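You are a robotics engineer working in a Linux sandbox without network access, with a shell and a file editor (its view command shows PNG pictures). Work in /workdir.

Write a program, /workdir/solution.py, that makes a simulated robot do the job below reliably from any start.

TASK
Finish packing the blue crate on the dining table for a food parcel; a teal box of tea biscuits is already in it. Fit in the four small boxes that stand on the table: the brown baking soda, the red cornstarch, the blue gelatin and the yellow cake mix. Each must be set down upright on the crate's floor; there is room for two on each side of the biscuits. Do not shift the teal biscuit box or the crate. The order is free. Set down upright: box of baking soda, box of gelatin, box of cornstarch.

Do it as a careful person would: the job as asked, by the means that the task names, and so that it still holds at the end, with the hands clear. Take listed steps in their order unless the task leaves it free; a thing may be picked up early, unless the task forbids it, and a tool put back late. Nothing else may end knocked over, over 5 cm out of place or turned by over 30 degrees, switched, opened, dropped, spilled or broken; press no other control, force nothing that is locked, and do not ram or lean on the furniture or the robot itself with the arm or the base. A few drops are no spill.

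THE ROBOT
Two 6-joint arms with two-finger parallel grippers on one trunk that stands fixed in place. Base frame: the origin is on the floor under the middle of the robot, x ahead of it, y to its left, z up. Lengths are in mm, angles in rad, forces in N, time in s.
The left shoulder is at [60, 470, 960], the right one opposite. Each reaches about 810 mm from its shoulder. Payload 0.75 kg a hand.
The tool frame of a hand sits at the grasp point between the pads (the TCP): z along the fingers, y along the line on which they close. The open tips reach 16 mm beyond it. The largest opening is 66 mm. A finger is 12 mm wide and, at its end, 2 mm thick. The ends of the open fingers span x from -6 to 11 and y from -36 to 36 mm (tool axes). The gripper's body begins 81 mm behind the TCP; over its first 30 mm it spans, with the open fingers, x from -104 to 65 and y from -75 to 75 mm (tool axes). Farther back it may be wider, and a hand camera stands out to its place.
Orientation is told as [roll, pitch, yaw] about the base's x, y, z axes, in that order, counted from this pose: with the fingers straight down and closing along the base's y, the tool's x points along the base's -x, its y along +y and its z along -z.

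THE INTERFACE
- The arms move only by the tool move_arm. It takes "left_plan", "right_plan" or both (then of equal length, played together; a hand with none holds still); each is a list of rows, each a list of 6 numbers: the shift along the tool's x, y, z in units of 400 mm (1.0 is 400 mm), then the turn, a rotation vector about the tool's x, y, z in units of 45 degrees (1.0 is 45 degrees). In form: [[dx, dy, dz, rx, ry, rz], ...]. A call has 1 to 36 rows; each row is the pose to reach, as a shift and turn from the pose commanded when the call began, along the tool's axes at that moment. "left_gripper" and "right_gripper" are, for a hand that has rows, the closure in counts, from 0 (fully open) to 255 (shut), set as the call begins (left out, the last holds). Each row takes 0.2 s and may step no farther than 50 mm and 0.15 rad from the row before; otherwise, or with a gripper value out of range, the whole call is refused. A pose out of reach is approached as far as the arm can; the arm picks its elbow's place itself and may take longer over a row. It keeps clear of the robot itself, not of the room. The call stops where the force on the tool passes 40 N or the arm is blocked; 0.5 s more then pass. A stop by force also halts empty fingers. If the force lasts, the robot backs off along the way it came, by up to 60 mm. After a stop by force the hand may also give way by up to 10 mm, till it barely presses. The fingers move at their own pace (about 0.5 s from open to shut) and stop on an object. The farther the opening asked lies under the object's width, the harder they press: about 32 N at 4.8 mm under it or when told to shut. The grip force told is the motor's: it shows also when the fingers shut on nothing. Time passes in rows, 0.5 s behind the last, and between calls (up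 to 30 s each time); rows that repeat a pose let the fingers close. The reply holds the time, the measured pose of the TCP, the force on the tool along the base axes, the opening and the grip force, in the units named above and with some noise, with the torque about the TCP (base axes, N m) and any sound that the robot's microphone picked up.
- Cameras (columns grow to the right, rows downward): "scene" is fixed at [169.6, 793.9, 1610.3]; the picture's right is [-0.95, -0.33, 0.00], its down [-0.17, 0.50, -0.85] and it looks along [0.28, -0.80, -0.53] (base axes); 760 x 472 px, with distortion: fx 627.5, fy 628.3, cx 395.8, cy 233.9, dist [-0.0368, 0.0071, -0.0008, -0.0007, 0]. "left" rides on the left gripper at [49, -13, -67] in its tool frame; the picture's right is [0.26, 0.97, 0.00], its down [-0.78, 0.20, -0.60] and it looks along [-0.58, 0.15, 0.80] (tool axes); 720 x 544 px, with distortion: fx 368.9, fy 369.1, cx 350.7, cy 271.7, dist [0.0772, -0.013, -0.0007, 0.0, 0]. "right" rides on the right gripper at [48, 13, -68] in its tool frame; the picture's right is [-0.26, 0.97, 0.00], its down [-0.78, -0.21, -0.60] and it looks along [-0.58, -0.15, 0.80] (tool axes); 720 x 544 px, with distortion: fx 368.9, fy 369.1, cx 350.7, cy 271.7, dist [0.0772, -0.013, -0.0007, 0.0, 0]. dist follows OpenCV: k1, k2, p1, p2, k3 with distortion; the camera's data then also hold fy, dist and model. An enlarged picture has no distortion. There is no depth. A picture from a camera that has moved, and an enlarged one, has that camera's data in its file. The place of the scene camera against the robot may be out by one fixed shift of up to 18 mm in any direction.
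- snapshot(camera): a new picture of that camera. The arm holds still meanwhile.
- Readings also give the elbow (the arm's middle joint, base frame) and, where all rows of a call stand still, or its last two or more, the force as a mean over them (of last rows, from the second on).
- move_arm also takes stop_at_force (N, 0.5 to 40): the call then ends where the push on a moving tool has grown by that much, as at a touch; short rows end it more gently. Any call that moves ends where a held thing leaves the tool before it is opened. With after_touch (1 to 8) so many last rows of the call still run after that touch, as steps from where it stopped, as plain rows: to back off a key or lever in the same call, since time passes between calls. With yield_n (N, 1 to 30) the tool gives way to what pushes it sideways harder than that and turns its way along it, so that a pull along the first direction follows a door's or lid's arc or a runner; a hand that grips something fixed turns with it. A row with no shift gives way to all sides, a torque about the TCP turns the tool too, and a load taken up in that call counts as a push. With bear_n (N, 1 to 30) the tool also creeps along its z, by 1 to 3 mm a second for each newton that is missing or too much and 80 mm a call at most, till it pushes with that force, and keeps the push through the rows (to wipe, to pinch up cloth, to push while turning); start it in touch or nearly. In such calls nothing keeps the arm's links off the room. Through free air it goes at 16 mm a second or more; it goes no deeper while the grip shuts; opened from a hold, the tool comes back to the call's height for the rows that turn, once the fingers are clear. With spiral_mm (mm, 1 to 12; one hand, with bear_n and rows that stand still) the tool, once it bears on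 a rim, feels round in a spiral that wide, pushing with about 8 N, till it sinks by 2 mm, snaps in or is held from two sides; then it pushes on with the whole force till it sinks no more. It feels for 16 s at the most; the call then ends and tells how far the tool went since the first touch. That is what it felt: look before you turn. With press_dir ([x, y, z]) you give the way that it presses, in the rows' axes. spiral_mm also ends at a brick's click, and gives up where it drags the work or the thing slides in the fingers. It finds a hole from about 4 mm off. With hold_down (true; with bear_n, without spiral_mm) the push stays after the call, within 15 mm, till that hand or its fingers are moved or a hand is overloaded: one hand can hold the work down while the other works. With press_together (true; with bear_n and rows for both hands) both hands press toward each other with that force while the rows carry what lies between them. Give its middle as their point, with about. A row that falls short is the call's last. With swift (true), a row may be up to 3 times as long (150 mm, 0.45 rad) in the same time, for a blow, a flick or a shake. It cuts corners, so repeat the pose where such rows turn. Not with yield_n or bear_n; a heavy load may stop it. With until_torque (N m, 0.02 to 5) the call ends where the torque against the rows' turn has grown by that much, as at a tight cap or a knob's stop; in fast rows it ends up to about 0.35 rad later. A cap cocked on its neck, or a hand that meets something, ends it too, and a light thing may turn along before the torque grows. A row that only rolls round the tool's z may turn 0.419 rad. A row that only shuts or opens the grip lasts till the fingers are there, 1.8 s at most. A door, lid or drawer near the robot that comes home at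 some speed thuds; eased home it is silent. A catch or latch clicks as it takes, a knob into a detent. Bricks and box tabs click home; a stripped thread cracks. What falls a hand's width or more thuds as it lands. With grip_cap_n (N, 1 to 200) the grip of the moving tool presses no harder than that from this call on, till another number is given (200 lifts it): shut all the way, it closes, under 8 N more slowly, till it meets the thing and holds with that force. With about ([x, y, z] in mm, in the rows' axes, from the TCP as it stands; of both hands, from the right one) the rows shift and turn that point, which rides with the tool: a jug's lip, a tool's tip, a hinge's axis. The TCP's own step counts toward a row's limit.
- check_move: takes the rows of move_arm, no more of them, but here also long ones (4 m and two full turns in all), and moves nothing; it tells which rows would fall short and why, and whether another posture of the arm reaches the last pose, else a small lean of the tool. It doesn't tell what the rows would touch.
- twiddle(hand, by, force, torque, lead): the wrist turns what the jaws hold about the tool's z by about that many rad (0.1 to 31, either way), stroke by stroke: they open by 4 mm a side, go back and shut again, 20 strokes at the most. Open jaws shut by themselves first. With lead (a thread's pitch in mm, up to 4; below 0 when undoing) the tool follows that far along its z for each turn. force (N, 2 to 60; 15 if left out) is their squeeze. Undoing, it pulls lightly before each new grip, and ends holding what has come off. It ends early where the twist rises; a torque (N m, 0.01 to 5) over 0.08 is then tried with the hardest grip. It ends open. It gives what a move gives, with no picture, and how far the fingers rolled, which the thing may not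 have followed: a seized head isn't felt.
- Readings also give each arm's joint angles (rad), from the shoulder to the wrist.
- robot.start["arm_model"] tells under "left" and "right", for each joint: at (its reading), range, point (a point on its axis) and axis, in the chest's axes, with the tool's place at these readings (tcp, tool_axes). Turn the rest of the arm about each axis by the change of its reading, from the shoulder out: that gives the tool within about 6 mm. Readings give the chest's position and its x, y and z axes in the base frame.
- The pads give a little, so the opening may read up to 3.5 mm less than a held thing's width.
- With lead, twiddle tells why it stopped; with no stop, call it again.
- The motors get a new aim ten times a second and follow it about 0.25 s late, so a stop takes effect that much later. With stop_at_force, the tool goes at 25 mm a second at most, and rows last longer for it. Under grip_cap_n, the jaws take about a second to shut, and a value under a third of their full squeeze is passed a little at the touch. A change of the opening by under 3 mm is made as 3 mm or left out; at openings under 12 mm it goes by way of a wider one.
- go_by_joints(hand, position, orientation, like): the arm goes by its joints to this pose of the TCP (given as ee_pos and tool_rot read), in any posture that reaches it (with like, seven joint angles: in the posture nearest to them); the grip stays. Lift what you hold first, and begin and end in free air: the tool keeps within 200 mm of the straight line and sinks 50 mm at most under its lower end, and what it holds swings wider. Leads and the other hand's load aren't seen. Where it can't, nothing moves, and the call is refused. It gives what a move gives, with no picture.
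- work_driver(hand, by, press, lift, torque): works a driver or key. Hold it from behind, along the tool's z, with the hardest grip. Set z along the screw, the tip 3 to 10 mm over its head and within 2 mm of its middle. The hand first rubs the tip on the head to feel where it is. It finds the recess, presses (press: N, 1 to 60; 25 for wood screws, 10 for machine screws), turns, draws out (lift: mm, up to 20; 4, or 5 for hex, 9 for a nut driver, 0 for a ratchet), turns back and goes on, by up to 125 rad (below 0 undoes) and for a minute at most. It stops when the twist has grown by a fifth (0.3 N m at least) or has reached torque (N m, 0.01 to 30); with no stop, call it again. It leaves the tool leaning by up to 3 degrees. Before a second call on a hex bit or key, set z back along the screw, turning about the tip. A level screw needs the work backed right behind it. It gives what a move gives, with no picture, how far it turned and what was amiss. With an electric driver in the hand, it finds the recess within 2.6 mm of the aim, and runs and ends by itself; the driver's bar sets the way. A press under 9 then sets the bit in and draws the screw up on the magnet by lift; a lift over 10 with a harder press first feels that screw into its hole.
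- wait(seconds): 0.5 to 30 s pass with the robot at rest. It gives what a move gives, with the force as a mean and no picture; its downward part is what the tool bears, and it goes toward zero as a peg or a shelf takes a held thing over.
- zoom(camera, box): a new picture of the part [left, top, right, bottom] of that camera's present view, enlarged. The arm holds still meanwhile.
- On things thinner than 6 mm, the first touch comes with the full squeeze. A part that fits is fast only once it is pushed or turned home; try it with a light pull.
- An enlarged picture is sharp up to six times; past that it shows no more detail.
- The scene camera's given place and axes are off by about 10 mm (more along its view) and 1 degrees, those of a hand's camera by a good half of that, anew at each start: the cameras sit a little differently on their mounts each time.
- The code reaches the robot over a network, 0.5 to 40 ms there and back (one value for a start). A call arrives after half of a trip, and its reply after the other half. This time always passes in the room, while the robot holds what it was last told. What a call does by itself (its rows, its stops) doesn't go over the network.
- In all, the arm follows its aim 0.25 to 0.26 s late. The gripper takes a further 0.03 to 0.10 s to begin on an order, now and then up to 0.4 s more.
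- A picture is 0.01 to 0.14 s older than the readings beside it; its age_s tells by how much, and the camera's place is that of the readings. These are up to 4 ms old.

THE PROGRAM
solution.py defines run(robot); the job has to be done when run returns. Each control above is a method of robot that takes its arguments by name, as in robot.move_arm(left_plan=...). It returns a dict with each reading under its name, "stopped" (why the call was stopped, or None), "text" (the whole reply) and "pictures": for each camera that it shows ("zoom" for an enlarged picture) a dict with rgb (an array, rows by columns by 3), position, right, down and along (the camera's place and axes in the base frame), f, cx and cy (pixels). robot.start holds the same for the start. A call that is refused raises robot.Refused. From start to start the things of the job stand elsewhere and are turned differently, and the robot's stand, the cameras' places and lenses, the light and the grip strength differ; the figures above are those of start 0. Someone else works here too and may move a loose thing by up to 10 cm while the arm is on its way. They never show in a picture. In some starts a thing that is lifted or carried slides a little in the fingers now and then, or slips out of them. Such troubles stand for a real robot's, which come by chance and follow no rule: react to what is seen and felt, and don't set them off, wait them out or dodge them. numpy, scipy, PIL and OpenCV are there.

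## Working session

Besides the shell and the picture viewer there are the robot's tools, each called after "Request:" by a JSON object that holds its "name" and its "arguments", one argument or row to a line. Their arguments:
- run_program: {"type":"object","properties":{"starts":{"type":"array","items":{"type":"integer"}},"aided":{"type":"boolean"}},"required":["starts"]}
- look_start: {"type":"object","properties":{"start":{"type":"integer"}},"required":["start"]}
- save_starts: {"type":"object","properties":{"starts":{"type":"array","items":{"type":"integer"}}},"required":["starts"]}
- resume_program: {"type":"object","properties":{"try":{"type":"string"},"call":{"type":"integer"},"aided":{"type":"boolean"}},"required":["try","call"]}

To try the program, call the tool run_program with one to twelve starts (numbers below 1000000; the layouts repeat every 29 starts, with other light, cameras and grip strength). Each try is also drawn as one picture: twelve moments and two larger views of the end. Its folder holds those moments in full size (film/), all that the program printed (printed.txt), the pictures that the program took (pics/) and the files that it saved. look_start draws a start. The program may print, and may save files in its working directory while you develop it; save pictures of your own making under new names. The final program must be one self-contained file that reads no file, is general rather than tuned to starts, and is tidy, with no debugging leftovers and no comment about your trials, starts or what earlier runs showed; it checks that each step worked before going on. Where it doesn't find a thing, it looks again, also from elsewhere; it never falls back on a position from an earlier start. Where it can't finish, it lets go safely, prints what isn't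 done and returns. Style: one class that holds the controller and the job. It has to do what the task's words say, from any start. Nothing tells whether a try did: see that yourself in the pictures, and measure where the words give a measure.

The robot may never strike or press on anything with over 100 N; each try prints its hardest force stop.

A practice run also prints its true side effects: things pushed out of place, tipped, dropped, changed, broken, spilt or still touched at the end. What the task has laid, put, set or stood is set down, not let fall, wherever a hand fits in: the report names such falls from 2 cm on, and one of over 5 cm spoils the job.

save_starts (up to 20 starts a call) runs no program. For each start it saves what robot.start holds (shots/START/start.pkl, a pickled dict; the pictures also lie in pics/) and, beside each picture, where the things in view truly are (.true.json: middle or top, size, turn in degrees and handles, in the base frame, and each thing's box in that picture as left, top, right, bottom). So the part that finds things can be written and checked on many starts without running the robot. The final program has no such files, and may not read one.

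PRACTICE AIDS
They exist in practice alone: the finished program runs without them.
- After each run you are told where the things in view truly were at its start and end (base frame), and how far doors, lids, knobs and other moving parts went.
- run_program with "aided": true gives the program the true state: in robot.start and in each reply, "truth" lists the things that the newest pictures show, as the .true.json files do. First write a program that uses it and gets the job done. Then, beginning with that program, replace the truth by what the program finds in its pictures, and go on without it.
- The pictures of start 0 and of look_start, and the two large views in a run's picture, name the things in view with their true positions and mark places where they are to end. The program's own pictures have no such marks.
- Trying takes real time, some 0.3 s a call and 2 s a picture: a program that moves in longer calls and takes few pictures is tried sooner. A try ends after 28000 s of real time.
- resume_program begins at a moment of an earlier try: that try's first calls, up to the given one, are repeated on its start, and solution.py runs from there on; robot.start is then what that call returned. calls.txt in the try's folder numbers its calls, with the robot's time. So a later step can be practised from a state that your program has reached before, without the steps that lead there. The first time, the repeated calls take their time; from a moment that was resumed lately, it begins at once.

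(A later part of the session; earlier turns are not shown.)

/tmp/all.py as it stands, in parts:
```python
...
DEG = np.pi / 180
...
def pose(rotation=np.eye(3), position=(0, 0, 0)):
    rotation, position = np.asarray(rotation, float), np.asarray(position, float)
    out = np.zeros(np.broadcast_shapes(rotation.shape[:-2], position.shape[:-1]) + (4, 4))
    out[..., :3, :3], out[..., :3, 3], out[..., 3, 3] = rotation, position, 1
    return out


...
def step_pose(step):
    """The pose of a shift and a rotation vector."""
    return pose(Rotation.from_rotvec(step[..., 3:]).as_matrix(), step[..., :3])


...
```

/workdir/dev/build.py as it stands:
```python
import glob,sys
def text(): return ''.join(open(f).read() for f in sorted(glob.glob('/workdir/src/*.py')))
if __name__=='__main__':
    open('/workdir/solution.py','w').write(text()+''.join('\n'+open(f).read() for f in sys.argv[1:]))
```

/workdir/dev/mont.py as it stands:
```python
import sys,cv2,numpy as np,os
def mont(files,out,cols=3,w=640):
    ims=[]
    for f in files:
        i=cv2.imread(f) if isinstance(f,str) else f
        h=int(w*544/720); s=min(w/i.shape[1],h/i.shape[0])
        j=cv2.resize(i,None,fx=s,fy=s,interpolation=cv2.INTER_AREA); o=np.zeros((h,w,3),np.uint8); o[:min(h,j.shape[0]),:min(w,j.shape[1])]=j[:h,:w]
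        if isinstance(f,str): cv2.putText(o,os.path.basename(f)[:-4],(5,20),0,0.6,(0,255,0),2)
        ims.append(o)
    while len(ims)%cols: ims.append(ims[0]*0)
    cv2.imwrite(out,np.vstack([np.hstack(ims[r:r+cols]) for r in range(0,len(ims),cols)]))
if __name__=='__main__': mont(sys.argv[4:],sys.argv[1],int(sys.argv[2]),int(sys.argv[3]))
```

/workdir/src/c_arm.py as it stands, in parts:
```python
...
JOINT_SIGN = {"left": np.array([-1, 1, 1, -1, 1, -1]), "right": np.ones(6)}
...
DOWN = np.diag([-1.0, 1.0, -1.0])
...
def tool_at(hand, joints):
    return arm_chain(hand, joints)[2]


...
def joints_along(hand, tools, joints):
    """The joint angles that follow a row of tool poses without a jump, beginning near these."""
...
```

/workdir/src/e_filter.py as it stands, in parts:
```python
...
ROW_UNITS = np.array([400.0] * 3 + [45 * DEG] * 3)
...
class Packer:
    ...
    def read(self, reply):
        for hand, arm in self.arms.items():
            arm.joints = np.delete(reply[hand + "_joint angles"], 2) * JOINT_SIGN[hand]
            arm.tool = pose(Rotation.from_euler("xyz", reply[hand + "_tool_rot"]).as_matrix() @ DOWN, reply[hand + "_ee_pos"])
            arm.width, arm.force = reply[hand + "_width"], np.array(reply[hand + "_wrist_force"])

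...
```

```bash
cd /workdir; cat dev/lib.py; cat > dev/torq.py <<'E'
import sys,pickle
exec(open('dev/lib.py').read())
np.set_printoptions(precision=1,suppress=True,linewidth=220)
def jac(hand,q):
    T=tool_at(hand,q+np.vstack([np.zeros(6),1e-5*np.eye(6)]))
    v=(T[1:,:3,3]-T[0,:3,3])/1e-5/1000
    w=Rotation.from_matrix(T[1:,:3,:3]@T[0,:3,:3].T).as_rotvec()/1e-5
    return np.c_[v,w].T
def series(d,hand):
    C=pickle.load(open(d+'/calls.pkl','rb'))
    def tool(r): return pose(Rotation.from_euler('xyz',r[hand+'_tool_rot']).as_matrix()@DOWN,r[hand+'_ee_pos'])
    cmd=tool(C[0][2]); out=[]
    for n,(name,kw,r) in enumerate(C):
        if name not in('move_arm','wait','start'): continue
        q=np.delete(r[hand+'_joint angles'],2)*JOINT_SIGN[hand]
        rows=None
        if hand+'_plan' in kw:
            rows=cmd@step_pose(np.array(kw[hand+'_plan'])*ROW_UNITS)
            cmd=tool(r) if r['stopped'] else rows[-1]
        else: continue
        qc=joints_along(hand,cmd[None],q)[0]
        W=np.r_[r[hand+'_wrist_force'],r[hand+'_wrist_torque']]
        out.append(Record(n=n,q=q,qc=qc,W=W,tau=jac(hand,q).T@W,stop=r['stopped'],rows=rows,w=r[hand+'_width'],tool=tool(r),cmd=cmd,text=r['text']))
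    return out
if __name__=='__main__':
    for e in series(sys.argv[1],sys.argv[2]):
        if int(sys.argv[3])<=e.n<=int(sys.argv[4]):
            print(e.n,'%2d'%len(e.rows),'z %.0f/%.0f'%(e.tool[2,3],e.rows[-1][2,3]),'q',e.q[:3]/DEG,'err',(e.qc-e.q)/DEG,'tau',e.tau,'F',e.W[:3],'w',e.w,(e.stop or '')[:18])
E
python dev/torq.py runs/009_start0 right 17 200
```

```text
import sys,glob; sys.path.insert(0,'/workdir/dev')
import os; os.environ['OMP_NUM_THREADS']='1'; os.environ['OPENBLAS_NUM_THREADS']='1'
import pickle, json, time
import build; open('/tmp/all.py','w').write(build.text()); exec(compile(build.text(),'/tmp/all.py','exec'))
from mont import mont
cv2.setNumThreads(1)
np.set_printoptions(precision=1,suppress=True,linewidth=200)
def draw(im,view,model,rel,hidden=lambda P,e:np.zeros(len(P),bool),col=(0,255,0),k=1):
    e=visible_edges(view,model,rel,hidden)
    for p,n in zip(e.pixel,e.normal):
        t=n[::-1]*(1,-1)*1.5
        cv2.line(im,tuple((((p-t+.5)*k-.5)*16).astype(int)),tuple((((p+t+.5)*k-.5)*16).astype(int)),col,1,cv2.LINE_AA,4)
def bgr(view,k=1): return cv2.resize(view.image[:,:,::-1].clip(0,255).astype(np.uint8),None,fx=k,fy=k)
def overlay(p,v,k=1):
    im=bgr(v,k)
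    for n in p.anchor: draw(im,v,MODELS[n],inverse(p.camera(v))@p.where(n,view=v),k=k)
    return im
def truth(s):
    th={}
    for ss in (s%29,s%29+29):
      for f in glob.glob(f'/workdir/shots/{ss}/pics/*.true.json'):
        for t in json.load(open(f))['things']:
            n='crate' if 'crate' in t['name'] else 'biscuits' if 'biscuit' in t['name'] else t['name'][7:]
            th[n]=pose(turn(2,(t['yaw']-90*(n=='biscuits'))*DEG),t['centre'])
    th.setdefault('biscuits',shifted(th['crate'],-11*EZ))
    return th
def err(A,B): return np.r_[A[:3,3]-B[:3,3],wrap(yaw_of(A)-yaw_of(B),np.pi)/DEG]
def support_picture(p,v,names,k=1):
    global visible_edges
    im=bgr(v,k); keep=visible_edges; last=[]
    def spy(*a): e=keep(*a); last.append(e); return e
    for n in names:
        globals()['visible_edges']=spy; last.clear(); f=p.measure(v,n); globals()['visible_edges']=keep
        if not f: continue
        e=last[-1]; pl,w=edge_candidates(v,e,6); sh=np.hypot(.9,.35*e.scale)
        tot=(w*np.exp(-.5*((pl-(e.jacobian@f.step)[:,None])/sh[:,None])**2)).sum(-1); tr=tot/(tot+.08)
        for q,t in zip(e.pixel,tr): cv2.circle(im,tuple((((q+.5)*k-.5)*16).astype(int)),24,(0,int(255*min(1,2*t)),int(255*min(1,2-2*t))),-1,cv2.LINE_AA,4)
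        cv2.putText(im,'%.2f/%d'%(f.support,f.count),tuple(np.clip(e.pixel.mean(0)*k,20,600).astype(int)),0,.6,(255,255,255),2)
    return im
17 27 z 973/979 q [-5.9 55.8 44.4] err [-0.  -0.5  0.7  1.7 -0.5 -0.8] tau [ 3.8 -1.5  1.9 -0.6  4.3 -0.1] F [-24.6   1.8   1.9] w 66.0 
21  3 z 971/974 q [-5.1 55.8 44.4] err [ 0.1 -0.   0.1  1.   0.5  0.1] tau [ 1.7 -2.   0.   0.2  1.5  0. ] F [-10.9   1.4   2.6] w 66.0 
22  6 z 928/930 q [-5.1 59.2 46.1] err [ 0.2 -0.4  0.9  1.3 -0.3 -0.5] tau [ 1.  -2.5 -0.8  0.3  1.2 -0.1] F [-4.8  0.1  3.9] w 66.0 
23  2 z 925/960 q [-4.8 59.3 46.1] err [ 0.  -3.   0.6  1.9 -0.1 -0.9] tau [-1.1  4.8  2.1 -0.8 -0.7  0. ] F [ 5.6 -1.3 -7.2] w 66.0 
24  2 z 932/970 q [-5.  59.2 45.8] err [-0.1 -3.2  0.6  1.8  0.2 -0.9] tau [-0.2  5.3  2.8 -1.3 -0.9 -0.1] F [ 2.6  0.5 -7.9] w 66.0 
25  7 z 892/898 q [-5.2 62.7 46.6] err [ 0.1 -0.2  0.1  1.6 -0.3 -0.6] tau [ 4.4 -2.5  1.2 -0.5  4.3 -0.1] F [-23.2   2.5   6. ] w 66.0 
26  2 z 887/893 q [-5.  63.  46.5] err [ 0.2 -0.1 -0.3  1.3 -0.1  0. ] tau [ 3.8 -2.2  1.7 -0.4  4.5  0.1] F [-25.5   1.4   5.9] w 66.0 
29  2 z 889/896 q [-4.8 63.4 45.9] err [ 0.3 -0.4  0.3  1.4  0.4 -0.2] tau [ 1.5 -2.3  0.3 -0.2  2.  -0.1] F [-14.4   0.6   4.9] w 66.0 
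30  6 z 890/896 q [-4.8 63.5 45.8] err [ 0.3 -0.4  0.4  1.4  0.2 -0.5] tau [-0.1 -2.5 -1.   0.2  0.8 -0.1] F [-3.7 -1.   4.2] w 43.4 
31  4 z 891/956 q [-4.7 62.5 47. ] err [ 0.  -0.2  0.2  0.2 -0.1 -0.2] tau [ 1.1 -0.1  1.  -0.4  1.4 -0. ] F [-9.3  0.1  1.3] w 43.4 stopped in row 4 (
32  8 z 899/960 q [-4.7 62.5 46. ] err [ 0.1 -5.1 -0.1 -0.3  0.3  0. ] tau [-3.1 14.1  5.5 -2.1 -4.7  0. ] F [ 22.5  -0.4 -22.7] w 43.4 
33  3 z 898/970 q [-4.7 62.4 46.1] err [ 0.  -0.   0.1  0.1  0.  -0.1] tau [ 1.5  0.3  0.9 -0.2  1.1  0.1] F [-6.6  1.3  0.2] w 43.4 stopped in row 2 (
34  6 z 893/971 q [-4.7 62.4 46.9] err [ 0.  -0.1  0.1  0.   0.  -0. ] tau [ 0.5  0.8  0.5 -0.   0.1  0.1] F [-0.4  0.7 -1.2] w 43.4 stopped in row 3 (
35 11 z 891/974 q [-4.7 62.3 47.4] err [ 0.  -0.2  0.3  0.2 -0.1 -0.1] tau [0.2 0.1 0.1 0.2 0.1 0. ] F [-0.7  0.4 -0.2] w 43.4 stopped in row 3 (
36 20 z 891/974 q [-4.7 62.1 47.6] err [ 0.  -0.2  0.3  0.2 -0.  -0.1] tau [0.3 0.3 0.3 0.1 0.2 0. ] F [-1.9  0.4 -0.4] w 43.4 stopped in row 4 (
37  2 z 890/891 q [-4.7 62.1 47.5] err [ 0.  -0.2  0.4  0.5 -0.  -0.5] tau [ 3.4  0.8  2.5 -0.7  2.9  0.1] F [-17.9   2.4   0.7] w 55.4 
38 11 z 988/1014 q [-4.7 53.  46.9] err [-0.  -1.7 -1.1 -0.7  0.6  1.2] tau [-0.6  6.1  3.3 -1.2 -0.8  0.1] F [ 2.5  0.1 -9. ] w 55.4 
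39  2 z 993/1014 q [-4.7 53.  46. ] err [-0.  -1.7 -0.2  0.1  0.1  0.2] tau [ 0.5  4.5  2.7 -1.  -0.1 -0. ] F [ 0.   1.  -6.8] w 66.0 
41 26 z 1123/1123 q [  9.  -25.6 109.4] err [ 0.1 -0.  -0.  -0.   0.6  0.6] tau [-1.   0.2 -3.7  0.3 -2.9 -0. ] F [12.   1.7  4.6] w 66.0 
46 27 z 952/950 q [37.8 53.7 46.6] err [ 0.2  0.7 -0.3  1.6 -0.2 -0.2] tau [ 3.3 -0.7  2.8 -0.6  4.2 -0.1] F [-18.4 -15.4   1.6] w 66.0 
50  4 z 926/919 q [38.  55.2 48.9] err [ 0.1  0.7  0.6  1.8  0.1 -0.6] tau [-0.8 -3.7 -2.4  0.7 -0.2 -0.1] F [2.3 0.4 5.5] w 66.0 
51  6 z 876/874 q [37.9 59.5 50.5] err [ 0.1  0.3  0.4  1.4  0.1 -0.3] tau [-0.6 -2.  -2.   0.5 -0.6 -0.1] F [5.3 4.1 2.3] w 66.0 
52  2 z 877/908 q [37.9 59.3 50.5] err [ 0.1 -2.1 -0.3  1.2  0.3 -0.1] tau [-0.5  4.5  2.2 -0.8 -0.5  0. ] F [ 2.3  1.4 -6.9] w 66.0 
53  2 z 886/914 q [37.9 59.3 49.4] err [ 0.2 -2.3  0.4  1.5  0.2 -0.2] tau [-0.8  4.4  2.1 -1.1 -1.1 -0.1] F [ 2.5  2.  -7.1] w 66.0 
54  2 z 880/905 q [37.9 59.1 50.5] err [ 0.2 -2.3  0.8  1.5 -0.  -0.3] tau [-4.   3.6 -1.3  0.1 -3.8  0. ] F [20.4 14.7 -8. ] w 66.0 
57  6 z 880/905 q [37.9 58.9 50.8] err [ 0.2 -2.1  0.5  1.5  0.3 -0.3] tau [-1.  -0.2 -1.5  0.5 -1.5  0.1] F [ 7.4  6.7 -0.8] w 41.0 
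58  4 z 886/948 q [38.1 58.5 49.9] err [ 0.  -5.1  0.2  1.5  0.6 -0.4] tau [-2.9 12.3  4.7 -2.  -3.1  0.1] F [ 13.6  10.1 -20.2] w 41.0 
59  4 z 882/960 q [38.1 58.4 50.5] err [ 0.  -0.1  0.2  0.1 -0.  -0.1] tau [ 3.6  1.9  3.7 -0.8  3.   0. ] F [-15.7 -10.4  -0.8] w 41.0 stopped in row 2 (
60  8 z 887/960 q [38.  58.4 50.3] err [-0.  -0.1  0.1  0.1 -0.  -0. ] tau [ 0.6  1.   1.3 -0.3  0.5  0.1] F [-4.3 -3.1 -1.1] w 41.0 stopped in row 5 (
61 10 z 885/959 q [38.  58.4 50.7] err [-0.  -0.2  0.2  0.2  0.  -0.1] tau [ 1.5  0.7  1.3 -0.2  0.9  0.1] F [-5.9 -3.1 -0.4] w 41.0 stopped in row 5 (
62 18 z 882/959 q [37.9 58.1 51.6] err [ 0.  -0.1  0.2  0.1 -0.  -0.1] tau [ 1.1  1.   1.2 -0.1  0.6  0.1] F [-4.4 -2.1 -1. ] w 41.0 stopped in row 4 (
63  2 z 882/882 q [37.9 58.1 51.6] err [ 0.  -0.1  0.2  0.1 -0.1 -0.1] tau [ 1.9 -0.1  1.6 -0.5  1.8 -0.1] F [-9.5 -6.9  1.4] w 54.9 
64 10 z 972/997 q [37.8 50.1 50.5] err [-0.1 -1.5 -1.2 -0.7  0.7  1.2] tau [ 0.4  5.4  2.6 -0.9 -0.7  0. ] F [ 1.7  3.9 -8.4] w 54.9 
65  2 z 976/997 q [37.8 50.1 50. ] err [-0.1 -1.5 -0.7 -0.5  0.4  0.5] tau [ 0.4  5.1  2.9 -1.  -0.2  0. ] F [-0.6  1.  -7.9] w 65.9 
67 25 z 1123/1122 q [  7.7 -25.7 109.7] err [ 1.1  0.3 -0.3 -1.5 -0.2  1.3] tau [-0.6  0.2 -2.9  0.4 -2.4 -0. ] F [9.5 2.  3.3] w 65.9 
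72 26 z 942/935 q [40.3 53.  44.6] err [ 0.2  0.9 -0.3  0.4 -0.4 -0.1] tau [ 3.  -0.1  3.7 -0.6  4.7 -0.1] F [-19.1 -17.8   1.3] w 65.9 
76  4 z 924/910 q [39.9 54.  46.3] err [-0.1  0.9  0.9  0.6 -0.8 -0.4] tau [-0.3 -3.5 -2.5  0.7 -0.4 -0. ] F [2.8 2.1 5.5] w 65.9 
77  2 z 917/923 q [39.7 54.  47.8] err [-0.1 -0.5 -0.1 -0.2 -0.1  0.3] tau [-2.3 -0.2 -2.9  0.3 -2.9 -0.1] F [15.1 12.5 -0.5] w 65.9 
78  2 z 922/943 q [39.6 54.  46.7] err [ 0.  -1.6 -0.5 -0.2  0.   0.5] tau [ 0.   4.3  2.4 -0.7 -0.2  0. ] F [-0.2  0.6 -6.8] w 65.9 
79  6 z 880/869 q [39.6 57.2 48.8] err [ 0.1  0.6  0.8  0.6 -0.7 -0.4] tau [ 1.  -2.7 -0.9  0.4  1.  -0.1] F [-3.  -2.2  4.8] w 65.9 
82  2 z 874/894 q [39.5 57.2 50. ] err [-0.1 -1.9  0.3  0.2  0.2  0. ] tau [-4.2  2.  -3.2  0.2 -4.6 -0.1] F [23.  18.1 -6.5] w 65.9 
83  2 z 879/903 q [39.3 57.2 48.9] err [-0.1 -2.2  0.4 -0.3 -0.2  0.1] tau [ 0.4  5.4  2.9 -0.9 -0.2  0. ] F [-0.5  1.2 -8.4] w 65.9 
84  6 z 881/903 q [39.3 57.  49. ] err [-0.1 -2.   0.3  0.1 -0.1  0.2] tau [-3.2 -0.6 -4.   0.7 -4.1  0. ] F [19.6 16.3 -2.1] w 40.7 
85  4 z 883/942 q [39.3 56.9 48.1] err [-0.1 -4.8 -0.4  0.   0.1  0.6] tau [-3.3  7.2  0.8 -0.9 -3.9  0.1] F [ 16.9  13.9 -13.7] w 40.7 
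86  4 z 883/962 q [39.2 56.8 48.2] err [ 0.1 -0.2  0.4  0.1 -0.1 -0.1] tau [ 1.4 -0.2  0.7  0.1  0.8  0.1] F [-5.2 -2.5  0.8] w 40.7 stopped in row 2 (
87  8 z 883/962 q [39.2 56.8 48.2] err [ 0.1 -0.2  0.3  0.1 -0.  -0.1] tau [ 0.8 -0.3  0.2  0.2  0.3  0.1] F [-3.1 -1.2  0.6] w 40.7 stopped in row 5 (
88 11 z 883/962 q [39.2 56.8 48.5] err [ 0.  -0.2  0.2  0.1 -0.1 -0.1] tau [ 0.9  0.5  1.5 -0.2  1.1  0.1] F [-7.  -5.6 -0.1] w 40.7 stopped in row 4 (
89 20 z 883/961 q [39.3 56.7 48.4] err [ 0.  -0.   0.1  0.  -0.1  0. ] tau [ 0.5 -0.1  0.3  0.   0.2  0.1] F [-2.5 -1.2  0.3] w 40.7 stopped in row 4 (
90  2 z 883/883 q [39.3 56.7 48.4] err [ 0.  -0.   0.1  0.  -0.1  0. ] tau [ 0.4 -0.4 -0.  -0.1  0.1 -0.1] F [-1.5 -0.6  0.6] w 54.7 
91  9 z 961/985 q [39.5 50.9 44.7] err [ 0.  -1.6 -0.8 -0.3  0.5  0.3] tau [-0.2  5.3  2.8 -0.9 -0.3  0. ] F [ 1.1  1.7 -8.4] w 54.7 
92  2 z 963/985 q [39.5 50.9 44.6] err [ 0.  -1.6 -0.7 -0.3  0.5  0.3] tau [-0.4  4.8  2.4 -0.8 -0.4  0. ] F [ 1.7  1.8 -7.6] w 65.7 
94 25 z 1119/1121 q [  6.9 -25.4 110.3] err [ 1.9  0.  -0.7 -2.2  0.3  2.3] tau [-0.5  0.3 -3.6  0.7 -2.9  0. ] F [11.9  3.4  4.2] w 65.7 
99 27 z 945/938 q [41.  50.5 48.7] err [-0.1  1.1 -0.8  0.3  0.2 -0.1] tau [ 3.2 -0.1  3.6 -0.5  4.4 -0.1] F [-18.  -16.2   1. ] w 65.7 
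103  3 z 942/934 q [39.7 51.3 48.1] err [-0.1  1.  -0.6 -0.1  0.4  0.5] tau [ 4.2 -0.2  3.6 -0.4  4.2  0. ] F [-20.8 -15.3   0.8] w 65.7 
104  4 z 922/909 q [39.5 52.  50.6] err [ 0.1  1.2 -0.4 -0.2  0.1  0.5] tau [-0.5 -3.4 -2.4  0.6 -0.4 -0. ] F [3.  1.8 5.3] w 65.7 
105  2 z 924/915 q [39.5 52.1 50. ] err [ 0.3  1.3 -1.1 -0.2  0.7  0.6] tau [ 4.1 -0.3  3.8 -0.3  4.2  0.1] F [-21.3 -15.9   1.5] w 65.7 
106  7 z 877/864 q [39.9 56.2 51.2] err [ 0.1  0.8  0.8  0.6 -0.4 -0.4] tau [-0.2 -3.2 -2.   0.5  0.  -0.1] F [1.6 0.6 4.9] w 65.7 
107  2 z 872/890 q [39.7 56.3 52.1] err [-0.2 -2.   0.7  0.3 -0.1 -0.4] tau [-3.2  2.2 -3.3  0.3 -4.4 -0.1] F [22.6 19.8 -7. ] w 65.7 
108  2 z 876/894 q [39.6 55.5 52.7] err [-0.1 -1.7  0.2  0.2  0.2 -0.2] tau [-3.2  2.5 -2.9  0.3 -4.5  0. ] F [20.9 18.4 -7.3] w 65.7 
109  2 z 883/888 q [39.5 55.5 52. ] err [-0.  -0.3 -0.2  0.1 -0.2  0.1] tau [-1.   0.5 -0.5 -0.2 -0.6 -0.1] F [ 4.9  2.8 -1.2] w 65.7 
110  2 z 875/866 q [39.5 55.5 53.1] err [ 0.2  0.7 -0.3 -0.3  0.4  0.4] tau [-1.  -1.8 -1.9  0.6 -1.2  0.1] F [4.2 3.4 1.8] w 65.7 
113  2 z 876/898 q [39.3 55.5 53. ] err [-0.  -1.9  0.1  0.3 -0.  -0.2] tau [-2.3  3.5 -0.6 -0.4 -2.4 -0.1] F [13.7 10.6 -7.2] w 65.7 
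114  2 z 878/901 q [39.2 55.4 52.9] err [ 0.  -2.1  0.3  0.3 -0.5 -0.1] tau [-0.7  4.6  1.9 -0.7 -0.5  0. ] F [ 4.   2.6 -7.3] w 65.7 
115  6 z 880/901 q [39.2 55.2 53.1] err [ 0.  -1.9  0.   0.1 -0.1  0.3] tau [-1.   0.7 -0.8  0.3 -1.3  0.1] F [ 5.7  5.1 -2. ] w 40.4 
116  4 z 884/945 q [39.2 55.1 51.8] err [ 0.1 -4.9 -0.7 -0.   0.2  0.6] tau [-2.6 12.8  3.5 -1.7 -4.1  0.1] F [ 18.2  17.1 -22.6] w 40.4 
117  4 z 884/957 q [39.2 55.  51.8] err [ 0.  -0.1  0.1  0.1 -0.  -0.1] tau [ 0.5  0.5  0.7 -0.   0.3  0.1] F [-2.2 -1.  -0.6] w 40.4 stopped in row 2 (
118  8 z 882/958 q [39.2 55.  52.2] err [ 0.  -0.1  0.1  0.2 -0.  -0.1] tau [ 0.7  0.7  0.3  0.2 -0.1  0.2] F [-0.6  1.4 -1.2] w 40.4 stopped in row 4 (
119 12 z 888/958 q [39.3 54.9 51.5] err [ 0.  -0.2  0.2  0.1 -0.2 -0.1] tau [ 0.6  1.   1.2 -0.1  0.6  0.1] F [-3.7 -2.5 -1.2] w 40.4 stopped in row 8 (
120 15 z 884/958 q [39.3 54.9 52. ] err [ 0.  -0.2  0.2  0.  -0.2  0. ] tau [ 0.4  0.2  0.   0.1 -0.2  0.1] F [-0.6  0.9 -0.4] w 40.6 stopped in row 4 (
121  2 z 884/884 q [39.3 54.9 52. ] err [ 0.  -0.2  0.2 -0.1 -0.2  0. ] tau [ 1.4  0.5  1.6 -0.4  1.3 -0.1] F [-6.9 -4.9  0.1] w 55.5 
122  9 z 966/988 q [39.4 48.8 48.3] err [ 0.1 -1.8 -0.3 -0.   0.1  0.1] tau [-0.7  5.6  3.1 -1.1 -0.3  0. ] F [ 1.2  0.5 -8.9] w 55.5 
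123  2 z 967/988 q [39.4 48.7 48.3] err [ 0.1 -1.7 -0.3 -0.  -0.   0. ] tau [-2.2  3.  -0.3 -0.3 -2.3  0.1] F [11.2  8.8 -4.4] w 66.0 
125 25 z 1122/1121 q [  7.4 -25.3 109.8] err [ 1.6 -0.1 -0.1 -2.  -0.2  2.1] tau [-0.7  0.2 -3.8  0.6 -2.8 -0. ] F [11.9  2.5  4.9] w 66.0 
130 26 z 943/936 q [40.7 48.3 53.4] err [ 0.2  1.  -0.8 -0.1  0.1  0.5] tau [-1.5 -2.6 -2.1  0.4 -0.6 -0. ] F [4.2 1.  4.3] w 66.0 
134  2 z 942/935 q [40.  48.8 52.8] err [-0.   0.8 -0.4  0.2  0.   0.3] tau [ 3.5 -0.1  3.7 -0.6  3.8 -0.1] F [-19.1 -14.8   0.4] w 66.0 
135  4 z 923/911 q [39.9 50.  54.2] err [-0.1  0.7  0.8  0.5 -0.7 -0.5] tau [ 0.4 -3.5 -2.   0.6  0.3 -0. ] F [-0.1 -0.1  5.7] w 66.0 
136  7 z 880/866 q [39.8 53.2 57. ] err [-0.1  0.9  0.3  0.1 -0.4 -0.3] tau [-0.8 -3.7 -2.6  0.6 -0.2 -0.1] F [3.  1.  5.6] w 66.0 
139  2 z 874/886 q [39.4 53.2 57.9] err [-0.1 -1.1 -0.3 -0.5  0.2  0.4] tau [-2.   1.  -3.   0.4 -3.5 -0.1] F [14.8 14.3 -4.5] w 66.0 
140  2 z 879/901 q [39.4 52.7 57.8] err [ 0.  -1.2 -1.5 -0.6  0.1  0.8] tau [-0.5  5.3  2.9 -0.9  0.   0.1] F [ 1.5  0.3 -8. ] w 66.0 
141  6 z 882/901 q [39.4 52.7 57.3] err [ 0.  -1.2 -1.  -0.2 -0.   0.7] tau [ 2.   1.7  2.3 -0.3  1.2  0.1] F [-7.6 -3.7 -1.8] w 40.3 
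142  4 z 907/942 q [39.3 51.1 55.3] err [ 0.1 -2.6 -0.7  0.1 -0.   0.5] tau [ 0.3  8.7  4.6 -1.4 -0.5  0. ] F [  1.2   2.9 -13.9] w 40.3 
147 25 z 928/1030 q [39.2 50.8 50.6] err [ 0.  -0.2  0.4  0.1 -0.2 -0.2] tau [-0.6 -0.3 -1.   0.  -0.6 -0.1] F [4.9 3.6 0.6] w 40.3 stopped in row 7 (
148 27 z 1000/1031 q [37.5 32.3 70.7] err [-0.1 -2.3 -0.6 -0.9  0.   0.7] tau [-2.2  4.6 -2.3  0.1 -2.4  0.1] F [22.1 15.2 -4.8] w 40.3 
149 26 z 1002/1005 q [36.5 38.6 58. ] err [ 0.   0.5 -1.  -1.2  0.1  0.2] tau [-2.4  2.4  6.   0.9  3.9  0. ] F [-19.7 -15.1  -5.7] w 40.3 
153  4 z 984/982 q [36.5 40.1 59. ] err [ 0.1  0.5 -0.2 -1.1 -0.4 -0.3] tau [ 0.  -1.7 -1.2 -0.2 -0.1  0.1] F [1.2 1.2 3.2] w 40.3 
154  2 z 982/982 q [36.5 40.3 59. ] err [ 0.1  0.4 -0.4 -1.   0.1 -0.2] tau [-0.9  0.4  2.4  0.3  1.7 -0. ] F [-10.   -7.2  -1.3] w 40.3 
155  6 z 946/944 q [36.5 42.2 62.5] err [ 0.1  0.3  0.1 -1.5 -0.5  0. ] tau [-0.  -1.9 -1.5 -0.2 -0.1  0.1] F [1.8 1.5 3.3] w 40.3 
156  2 z 945/950 q [36.5 42.2 63. ] err [ 0.2 -0.3 -0.2 -0.7 -0.2 -0.7] tau [ 0.8  0.2 -1.2 -0.  -0.8  0.1] F [ 6.1  5.2 -0.1] w 40.3 
157  8 z 890/888 q [36.7 46.2 66.6] err [-0.   0.5 -0.5 -0.5 -0.1 -0.7] tau [ 0.7 -1.6 -1.5 -0.2 -0.3  0.1] F [2.2 3.  2.4] w 40.3 
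158  2 z 892/893 q [36.7 46.4 65.7] err [-0.3  0.4 -0.7 -0.6 -0.  -0.8] tau [-2.3  1.7  5.4  0.8  3.  -0.1] F [-18.4 -14.3  -0.5] w 40.3 
159  2 z 892/893 q [36.5 46.4 65.8] err [-0.2 -0.2  0.4 -1.5 -0.8  0.3] tau [ 0.6  0.1 -0.5 -0.1 -0.2 -0.1] F [ 2.4  2.8 -0.2] w 40.3 
163  2 z 886/882 q [36.5 46.5 66.9] err [-0.2  0.5 -0.4 -0.6 -0.3 -0.9] tau [ 1.  -1.3 -1.1 -0.1 -0.2  0.1] F [0.5 2.6 2.2] w 40.3 
164  5 z 877/877 q [36.5 47.7 66.4] err [-0.1  0.6 -0.8 -1.2 -0.5  0.3] tau [-2.9 -0.3  3.5  0.6  3.1  0.1] F [-14.6 -12.    3.2] w 40.3 
165  2 z 880/877 q [36.5 47.7 65.9] err [-0.1  0.6 -0.3 -1.  -0.5 -0.1] tau [-2.7 -0.8  2.6  0.4  2.4  0.1] F [-12.4 -11.2   3.2] w 55.2 
166  7 z 922/948 q [36.5 44.  63.8] err [-0.1 -1.6 -1.2  0.6  0.1 -1.8] tau [ 0.4  5.4  2.9  0.7 -0.2 -0. ] F [ 1.4  0.9 -8.7] w 55.2 
167  2 z 925/948 q [36.5 44.  63.2] err [-0.1 -1.6 -0.5 -0.5 -0.3 -0.7] tau [ 0.8  3.7  0.7  0.4 -0.8  0.1] F [ 6.7  5.2 -5.8] w 66.0 
168  2 z 932/957 q [36.5 43.5 62.5] err [ 0.  -1.7 -0.8 -0.6  0.3 -0.5] tau [-0.4  4.9  2.6  0.5 -0.1 -0.1] F [ 2.2 -0.1 -7.9] w 66.0 
169 23 z 1050/1061 q [21.8  8.  87.2] err [ 0.3 -1.  -0.4 -1.1  0.7 -0.3] tau [ 1.2  0.5 -4.5  0.  -3.7  0. ] F [16.4  7.7  1.5] w 66.0 
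170 22 z 1120/1122 q [  8.2 -25.  109.5] err [ 0.8 -0.  -0.5 -1.   0.1  0.4] tau [-0.4  0.2 -3.8  0.5 -2.9 -0. ] F [11.8  4.   4.6] w 66.0 
174 27 z 960/961 q [-4.1 53.6 50.8] err [ 0.   0.9 -2.4 -1.5  0.1  0.9] tau [ 3.9 -0.8  2.8 -0.9  4.3 -0.1] F [-24.7   1.2   1.3] w 66.0 
178  3 z 965/966 q [-4.5 53.9 49.3] err [ 0.   0.9 -2.5 -2.2  0.4  1.9] tau [ 4.4 -1.5  2.1 -0.4  3.7  0. ] F [-24.2   3.3   1.9] w 66.0 
179  5 z 932/926 q [-4.6 56.9 50.1] err [-0.   0.8 -1.  -1.5 -0.5  0.7] tau [ 0.4 -3.2 -2.1  0.7  0.3 -0. ] F [2.3 0.4 4.7] w 66.0 
180  7 z 887/882 q [-4.7 61.3 50.4] err [ 0.   0.7 -1.3 -1.7 -0.4  0.9] tau [-0.5 -3.3 -2.2  0.7  0.1 -0. ] F [ 2.8 -1.   4.6] w 66.0 
183  6 z 884/882 q [-4.7 61.3 51. ] err [ 0.   0.7 -1.8 -2.2 -0.1  1.4] tau [ 0.5 -3.2 -1.1  0.3  1.  -0. ] F [-5.9 -0.2  5.6] w 43.4 
184  4 z 885/941 q [-4.7 60.2 52.1] err [ 0.  -0.2  0.3  0.1 -0.  -0.2] tau [ 1.   0.4  1.4 -0.4  1.2  0. ] F [-8.8  0.3  0.4] w 43.4 stopped in row 4 (
185  6 z 900/947 q [-4.7 60.1 49.6] err [ 0.1 -3.8 -0.6 -0.7  0.2  1.1] tau [-2.8 10.4  3.7 -1.4 -3.9  0.1] F [ 18.8  -0.6 -17.1] w 43.4 
189 26 z 890/1053 q [-4.2 59.9 51. ] err [-0.  -0.1  0.1  0.1  0.  -0. ] tau [ 3.7  2.1  3.7 -1.1  2.7  0. ] F [-19.1   3.   -1.2] w 43.4 stopped in row 8 (
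190 26 z 903/1012 q [-4.7 59.9 48.8] err [-0.  -0.   0.   0.1  0.1 -0.1] tau [ 3.7  1.8  3.6 -1.   3.   0.1] F [-20.9   2.9  -0.9] w 43.4 stopped in row 8 (
191 30 z 898/958 q [-4.4 59.8 49.5] err [-0.  -0.2  0.3  0.2 -0.1 -0.1] tau [ 3.9  1.5  3.6 -1.   3.1  0.1] F [-21.9   3.   -0.3] w 43.4 stopped in row 5 (
192 30 z 902/952 q [-4.5 59.8 48.6] err [ 0.1 -0.1  0.1  0.1  0.1  0.1] tau [ 0.3  0.6  1.  -0.2  0.8  0.1] F [-5.8 -0.4 -0.4] w 43.4 stopped in row 5 (
196 25 z 900/1054 q [-4.4 59.8 48.5] err [ 0.  -0.1  0.1  0.   0.1 -0. ] tau [ 0.8  1.   1.2 -0.2  0.7  0.1] F [-4.5  0.6 -1.1] w 43.4 stopped in row 7 (
197 32 z 897/1047 q [-4.3 59.7 48.9] err [ 0.  -0.1  0.2  0.1 -0.1 -0. ] tau [ 3.1  1.8  3.9 -1.1  3.1  0.1] F [-22.7   1.7  -0.7] w 43.4 stopped in row 6 (
198 30 z 902/959 q [-4.4 59.7 48.1] err [ 0.1 -0.1  0.2 -0.  -0.  -0. ] tau [ 3.   1.8  3.9 -1.2  3.2  0.1] F [-23.2   1.5  -0.8] w 43.4 stopped in row 7 (
199 29 z 907/953 q [-4.4 59.7 47.3] err [ 0.  -0.1 -0.  -0.  -0.   0.1] tau [ 2.   0.9  1.7 -0.4  1.6  0.1] F [-9.7  1.5 -0.6] w 43.4 stopped in row 7 (
```

```bash
cd /workdir; python dev/torq.py runs/009_start0 right 200 300 | cut -c1-170 | head -70; grep "CHOOSE" runs/009_start0/log.txt | tail -14
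```

```text
203 26 z 904/1048 q [-4.2 59.7 47.3] err [-0.  -0.1  0.1  0.1 -0.1  0.1] tau [ 0.9  0.7  1.4 -0.3  1.1  0.1] F [-7.8  0.2 -0.5] w 43.4 stopped in row 5 (
204 25 z 906/1022 q [-4.2 59.6 47. ] err [ 0.  -0.   0.2  0.1 -0.  -0. ] tau [ 3.4  2.6  4.  -1.1  3.   0. ] F [-21.    2.2  -2.4] w 43.4 stopped in row 6 (
205 30 z 908/967 q [-4.2 59.6 46.4] err [-0.   0.  -0.1 -0.   0.1  0.1] tau [ 4.1  1.3  3.6 -0.9  3.6  0.1] F [-23.7   2.8  -0.2] w 43.4 stopped in row 6 (
206 32 z 905/954 q [-4.2 59.5 46.8] err [-0.   0.   0.1  0.1  0.  -0. ] tau [ 0.7  1.   1.5 -0.3  1.1  0.1] F [-7.6  0.1 -0.9] w 43.4 stopped in row 4 (
210 24 z 903/1054 q [-4.  59.5 46.6] err [-0.  -0.   0.1  0.   0.1  0. ] tau [ 0.8  0.9  1.3 -0.3  0.9  0.1] F [-6.9  0.4 -0.8] w 43.4 stopped in row 5 (
211 29 z 897/1049 q [-3.9 59.5 47.6] err [-0.  -0.1  0.1 -0.   0.1 -0. ] tau [ 3.5  2.3  4.1 -1.1  3.3  0. ] F [-22.3   2.1  -1.6] w 43.4 stopped in row 5 (
212 28 z 903/955 q [-3.9 59.4 47. ] err [ 0.  -0.1  0.1  0.1  0.  -0. ] tau [ 2.9  3.1  4.3 -1.1  2.9  0.1] F [-20.3   1.7  -3. ] w 43.4 stopped in row 7 (
213 32 z 913/956 q [-4.1 59.4 45. ] err [ 0.   0.  -0.1 -0.1  0.2  0.1] tau [ 4.4  1.5  3.8 -0.8  3.9  0.1] F [-24.7   3.1  -0.7] w 43.4 stopped in row 9 (
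217 23 z 909/1039 q [-3.9 59.3 45.2] err [ 0.  -0.1  0.2  0.2 -0.1 -0.1] tau [ 3.8  2.3  4.1 -1.   3.5  0.1] F [-22.8   2.4  -1.8] w 43.4 stopped in row 7 (
218 29 z 911/1049 q [-3.8 59.3 45.2] err [ 0.  -0.2  0.2  0.  -0.1 -0. ] tau [ 3.6  2.6  4.1 -1.   3.3  0. ] F [-21.3   2.4  -2.5] w 43.4 stopped in row 5 (
219 27 z 911/963 q [-4.  59.2 44.9] err [-0.  -0.1  0.2  0.2  0.  -0.1] tau [ 3.7  2.2  4.2 -1.   3.7  0.1] F [-24.4   2.2  -1.6] w 43.4 stopped in row 5 (
220 32 z 914/956 q [-3.9 59.2 44.6] err [ 0.  -0.   0.1  0.1 -0.1  0. ] tau [ 3.9  1.8  4.  -0.9  3.9  0.1] F [-25.    2.3  -1.1] w 43.4 stopped in row 6 (
224 24 z 913/1055 q [-3.8 59.2 44.5] err [ 0.  -0.1  0.1  0.  -0.1 -0. ] tau [ 4.1  2.8  4.4 -1.   3.6  0.1] F [-23.3   2.9  -2.7] w 43.4 stopped in row 7 (
225 28 z 901/1048 q [-3.1 59.1 46.3] err [ 0.  -0.1  0.3  0.2 -0.1 -0.2] tau [ 3.8  1.8  4.2 -0.9  3.8  0.1] F [-24.9   2.   -0.8] w 43.4 stopped in row 4 (
226 27 z 898/956 q [-3.  59.  46.8] err [-0.  -0.1  0.1  0.1  0.1 -0. ] tau [ 1.8  0.8  1.4 -0.2  1.1  0.1] F [-7.8  1.9 -0.6] w 43.4 stopped in row 4 (
227 32 z 896/957 q [-3. 59. 47.] err [ 0.  -0.1  0.   0.1  0.   0. ] tau [ 3.6  1.2  3.6 -0.7  3.5  0. ] F [-22.7   1.9   0.2] w 43.4 stopped in row 3 (
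228  2 z 898/909 q [-3.  59.1 46.5] err [ 0.3 -0.9 -0.1 -0.2 -0.3  0.3] tau [ 2.9  3.5  4.3 -1.3  2.8 -0.1] F [-17.7   1.5  -3.6] w 43.4 
229  2 z 899/909 q [-2.8 59.  46.7] err [ 0.1 -0.9 -0.3 -0.8  0.2  0.7] tau [-3.1  1.2 -1.7  0.1 -2.8 -0.1] F [18.8 -2.  -3.2] w 55.4 
230  8 z 967/987 q [-2.7 53.7 44. ] err [ 0.2 -1.4 -1.  -1.1  0.4  0.9] tau [ 0.3  4.8  2.7 -0.9 -0.2  0. ] F [ 0.4  1.  -7.3] w 55.4 
231  2 z 968/987 q [-2.7 53.6 43.9] err [ 0.2 -1.3 -0.9 -0.9  0.4  0.9] tau [-4.3  2.9 -1.5 -0.3 -4.2 -0.1] F [25.8 -2.2 -3.9] w 66.0 
232 26 z 1123/1122 q [  9.  -25.5 109.4] err [ 0.5  0.6 -0.5 -0.4  0.6  0.5] tau [-1.2  0.  -4.   0.2 -3.  -0. ] F [12.2  1.   5.1] w 66.0 
236 27 z 968/959 q [-5.6 52.2 52.5] err [-0.1  0.6  0.2 -0.4 -0.4  0.1] tau [ 4.1 -1.6  2.2 -0.7  4.2 -0. ] F [-23.    2.2   2.3] w 66.0 
240  6 z 930/915 q [-5.8 54.  56.1] err [-0.   1.1  0.2 -0.3 -0.1  0.1] tau [-0.3 -3.  -2.   0.7  0.2 -0. ] F [ 1.9 -0.7  4.6] w 66.0 
241  7 z 886/875 q [-5.8 59.1 55.2] err [-0.1  0.8  0.1 -0.2 -0.2 -0. ] tau [ 3.  -2.8  1.  -0.5  3.2 -0. ] F [-19.1   1.7   6.4] w 66.0 
244  6 z 886/875 q [-5.8 59.3 55. ] err [-0.1  0.6  0.2 -0.8 -0.2  0.3] tau [ 3.6 -1.4  2.1 -0.7  3.1  0. ] F [-20.9   3.    4.4] w 43.4 
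245  4 z 889/933 q [-5.8 58.2 55.6] err [ 0.  -0.1  0.2  0.1 -0.1 -0.1] tau [ 1.9  0.9  2.  -0.6  1.8  0. ] F [-10.7   1.1  -0.3] w 43.4 stopped in row 4 (
246  6 z 908/938 q [-5.8 57.  55.1] err [ 0.  -2.6 -0.3 -0.4 -0.   0.4] tau [-2.8  7.9  2.3 -0.9 -3.1  0. ] F [ 16.2  -2.1 -13.3] w 43.4 
250 26 z 1007/1033 q [13.5 34.5 76.9] err [ 0.1 -2.5  0.5 -0.3  0.   0.6] tau [-1.8  7.5  0.6 -0.1 -1.5 -0.1] F [22.4  4.4 -9.5] w 43.4 
251 25 z 1049/1047 q [24.3 30.9 73.3] err [ 0.2  0.6 -0.5 -1.7 -0.1  1.9] tau [-4.6  0.2  3.9  0.   1.8  0.1] F [-14.7 -14.   -3.4] w 43.4 
252 25 z 1005/1004 q [44.2 49.9 47.5] err [ 0.1  0.  -0.1  0.3 -0.2 -0. ] tau [-4.2  0.3  3.9  0.6  3.9 -0.1] F [-20.  -21.2  -2.4] w 43.4 
256  4 z 988/980 q [43.9 50.3 50.1] err [-0.1  0.3  0.3  0.3 -0.4 -0.3] tau [ 0.6 -1.5 -1.1 -0.1 -0.   0.1] F [0.5 2.1 2.4] w 43.4 
257  2 z 984/983 q [43.9 50.6 49.7] err [-0.   0.3 -0.3  0.3 -0.3 -0.3] tau [-3.6  1.7  4.5  0.9  3.4 -0.1] F [-18.3 -19.   -3.5] w 43.4 
258  2 z 985/983 q [43.9 50.8 49.5] err [ 0.1  0.1  0.1  0.5 -0.5 -0.2] tau [-0.5 -0.9 -0.6 -0.   0.3  0.1] F [0.5 0.2 1.5] w 43.4 
259  2 z 977/997 q [44.  50.8 50.4] err [ 0.  -1.8  0.   0.9 -0.2 -0.7] tau [ 1.6  4.4  0.9  0.3 -2.1 -0. ] F [ 9.9  8.7 -6.2] w 43.4 
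260  2 z 978/1017 q [44.  50.8 50.3] err [-0.1 -2.6 -1.2  0.6 -0.3 -0.5] tau [ 1.3  7.8  4.2  1.4 -0.3  0.1] F [  2.5   4.5 -10.7] w 43.4 
264 23 z 1006/1005 q [44.6 51.3 44.2] err [ 0.1  0.1  0.1  0.1 -0.2  0.1] tau [-4.1  1.   3.5  0.5  3.4 -0.1] F [-15.8 -18.3  -3.2] w 43.4 
265 23 z 1005/1004 q [45.3 53.6 40.2] err [ 0.1  0.3 -0.5  0.5  0.1 -0.3] tau [-4.3  1.5  3.9  0.8  4.1  0. ] F [-18.2 -20.3  -4. ] w 43.4 
269  4 z 984/980 q [45.3 54.8 41.8] err [ 0.  -0.1  0.7  0.1 -0.4  0.3] tau [ 0.4 -1.8 -1.3 -0.2 -0.2  0.1] F [1.6 2.5 2.9] w 43.4 
270  6 z 946/941 q [45.1 56.9 45.1] err [ 0.2 -0.2  1.  -0.2 -0.1  0.6] tau [-0.9 -0.2  0.8  0.3  1.1  0. ] F [-5.7 -5.4  0.6] w 43.4 
271  8 z 894/887 q [45.1 61.1 47.4] err [ 0.4  0.3  0.4 -0.1 -0.2  0.3] tau [ 0.3 -2.1 -1.5 -0.3  0.1  0.1] F [1.3 2.1 2.9] w 43.4 
272  2 z 892/891 q [45.5 61.9 46.3] err [ 0.2 -0.2  0.3  0.2 -0.3  0.3] tau [-4.1 -0.6  2.7  0.6  3.7 -0.1] F [-17.6 -19.4   3.3] w 43.4 
273  2 z 890/913 q [45.3 61.9 46.2] err [-0.1 -2.8  1.7 -0.7 -0.4  1.5] tau [ 0.5  5.8  3.   0.9 -0.8 -0.1] F [ 2.1  1.8 -8.5] w 43.4 
277  2 z 890/912 q [45.2 61.8 46.9] err [-0.  -2.8  1.8 -1.1 -0.6  1.4] tau [ 2.9  4.7 -0.1  0.3 -3.2  0.1] F [17.3 17.2 -9. ] w 43.4 
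278  5 z 878/869 q [45.2 62.6 47.9] err [ 0.1  0.1  0.9  0.1 -0.6  0.3] tau [ 1.  -2.2 -1.4 -0.2 -0.1  0.1] F [-0.1  2.1  3.1] w 43.4 
279  2 z 878/869 q [45.2 62.7 47.9] err [ 0.1  0.1  0.9  0.2 -0.4  0.3] tau [ 0.1 -0.8  0.2  0.2  1.   0.1] F [-5.1 -2.5  1.8] w 55.4 
280 11 z 948/973 q [45.1 55.4 48.2] err [ 0.1 -2.1 -0.5  1.5  0.1 -1.2] tau [ 0.9  6.4  3.6  1.1 -0.8 -0. ] F [ 0.9  1.4 -9.4] w 55.4 
281  2 z 951/973 q [45.1 55.1 48.2] err [ 0.1 -1.8 -0.5  1.5  0.1 -1.2] tau [ 2.9  5.   0.9  0.4 -2.4 -0.1] F [10.8 12.3 -7.3] w 66.0 
282  2 z 960/982 q [45.1 54.2 48.2] err [ 0.2 -2.  -0.1  1.1  0.  -0.7] tau [ 2.   5.   1.1  0.4 -2.5 -0.1] F [11.  10.  -7.2] w 66.0 
283 26 z 1060/1066 q [26.8 12.9 80.7] err [-0.3 -0.8 -0.1  0.9  0.6 -0.8] tau [ 1.2  0.3 -4.3 -0.4 -3.6 -0. ] F [15.7  7.6  2.1] w 66.0 
284 25 z 1121/1120 q [  9.6 -25.7 110.3] err [-0.3  0.6 -0.6  0.1  1.  -0.2] tau [-0.4 -0.  -4.   0.6 -2.9  0. ] F [11.4  4.4  5.2] w 66.0 
289 15 z 940/932 q [ 29.   10.5 100.9] err [-0.1  1.4 -0.5  0.6 -0.2 -0.6] tau [-0.7  0.7  3.9 -0.   2.7 -0. ] F [-9.4 -6.5  0. ] w 66.0 
293  4 z 916/905 q [ 29.1  11.9 103.9] err [-0.3  1.3  0.2  1.1  0.2 -0.7] tau [-0.  -2.  -1.2 -0.2  0.2 -0.1] F [-0.5 -0.5  5.3] w 66.0 
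294  6 z 874/861 q [ 28.7  15.8 107.5] err [-0.2  1.4  0.3  0.3  0.  -0.2] tau [-0.1 -2.5 -1.8  0.  -0.   0.1] F [0.8 0.5 6.6] w 66.0 
297  6 z 872/861 q [ 28.6  15.9 107.6] err [-0.1  1.2  0.2  0.3  0.2 -0.4] tau [ 0.7 -3.1 -2.8  0.2 -0.4  0.1] F [1.9 3.  7.7] w 43.9 
298  4 z 893/907 q [ 28.7  14.2 105.3] err [-0.3 -1.6 -0.4  0.9 -0.1 -1.2] tau [ 0.3  5.8  3.3  0.2 -0.3 -0. ] F [  1.5   1.4 -14.7] w 43.9 
173 CHOOSE  baking soda right lean 72 from [ 756.  -358.4  823.6] 50 to [662.1 -59.8 827.9] -1 packs True cost 7.7 0.3s
188 CHOOSE held baking soda right lean 72 from [ 758.  -359.6  839.5] 51 to [662.1 -59.7 827.8] -1 packs True cost 5.6 0.3s
195 CHOOSE held baking soda right lean 71 from [ 756.7 -359.6  841.7] 51 to [662.1 -59.7 827.8] 4 packs True cost 5.6 0.3s
202 CHOOSE held baking soda right lean 71 from [ 756.6 -360.6  845.8] 52 to [662.1 -59.7 827.8] 4 packs True cost 5.6 0.3s
209 CHOOSE held baking soda right lean 71 from [ 753.6 -360.8  843.9] 52 to [662.1 -59.7 827.8] 4 packs True cost 5.6 0.3s
216 CHOOSE held baking soda right lean 71 from [ 754.7 -361.8  851.6] 52 to [662.1 -59.7 827.8] 4 packs True cost 5.6 0.3s
223 CHOOSE held baking soda right lean 71 from [ 754.8 -361.3  852.5] 52 to [662.1 -59.7 827.8] 4 packs True cost 5.6 0.3s
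235 CHOOSE  baking soda right lean 72 from [ 744.  -366.6  823.3] 51 to [662.1 -59.5 827.8] -1 packs True cost 7.7 0.3s
249 CHOOSE held baking soda right lean 72 from [ 741.8 -366.5  845.1] 51 to [662.1 -59.5 827.7] 4 packs True cost 5.6 0.3s
263 CHOOSE held baking soda right lean 73 from [660.5 -58.8 929.6] 5 to [662.  -59.3 827.8] -1 packs True cost 5.5 0.3s
287 CHOOSE  cornstarch right lean 15 from [ 452.9 -274.   823.6] 5 to [ 512.3 -147.5  827.8] -1 packs True cost 4.8 0.2s
301 CHOOSE held cornstarch right lean 15 from [ 452.4 -277.2  845. ] 5 to [ 512.4 -147.6  827.8] -1 packs True cost 2.8 0.2s
326 CHOOSE  gelatin left lean 72 from [659.1 117.  823.3] -0 to [513.6 -42.7 827.6] -1 packs True cost 2.6 0.1s
343 CHOOSE held gelatin left lean 72 from [657.1 115.9 842.6] -0 to [513.6 -42.8 827.9] -1 packs True cost 0.4 0.1s
```

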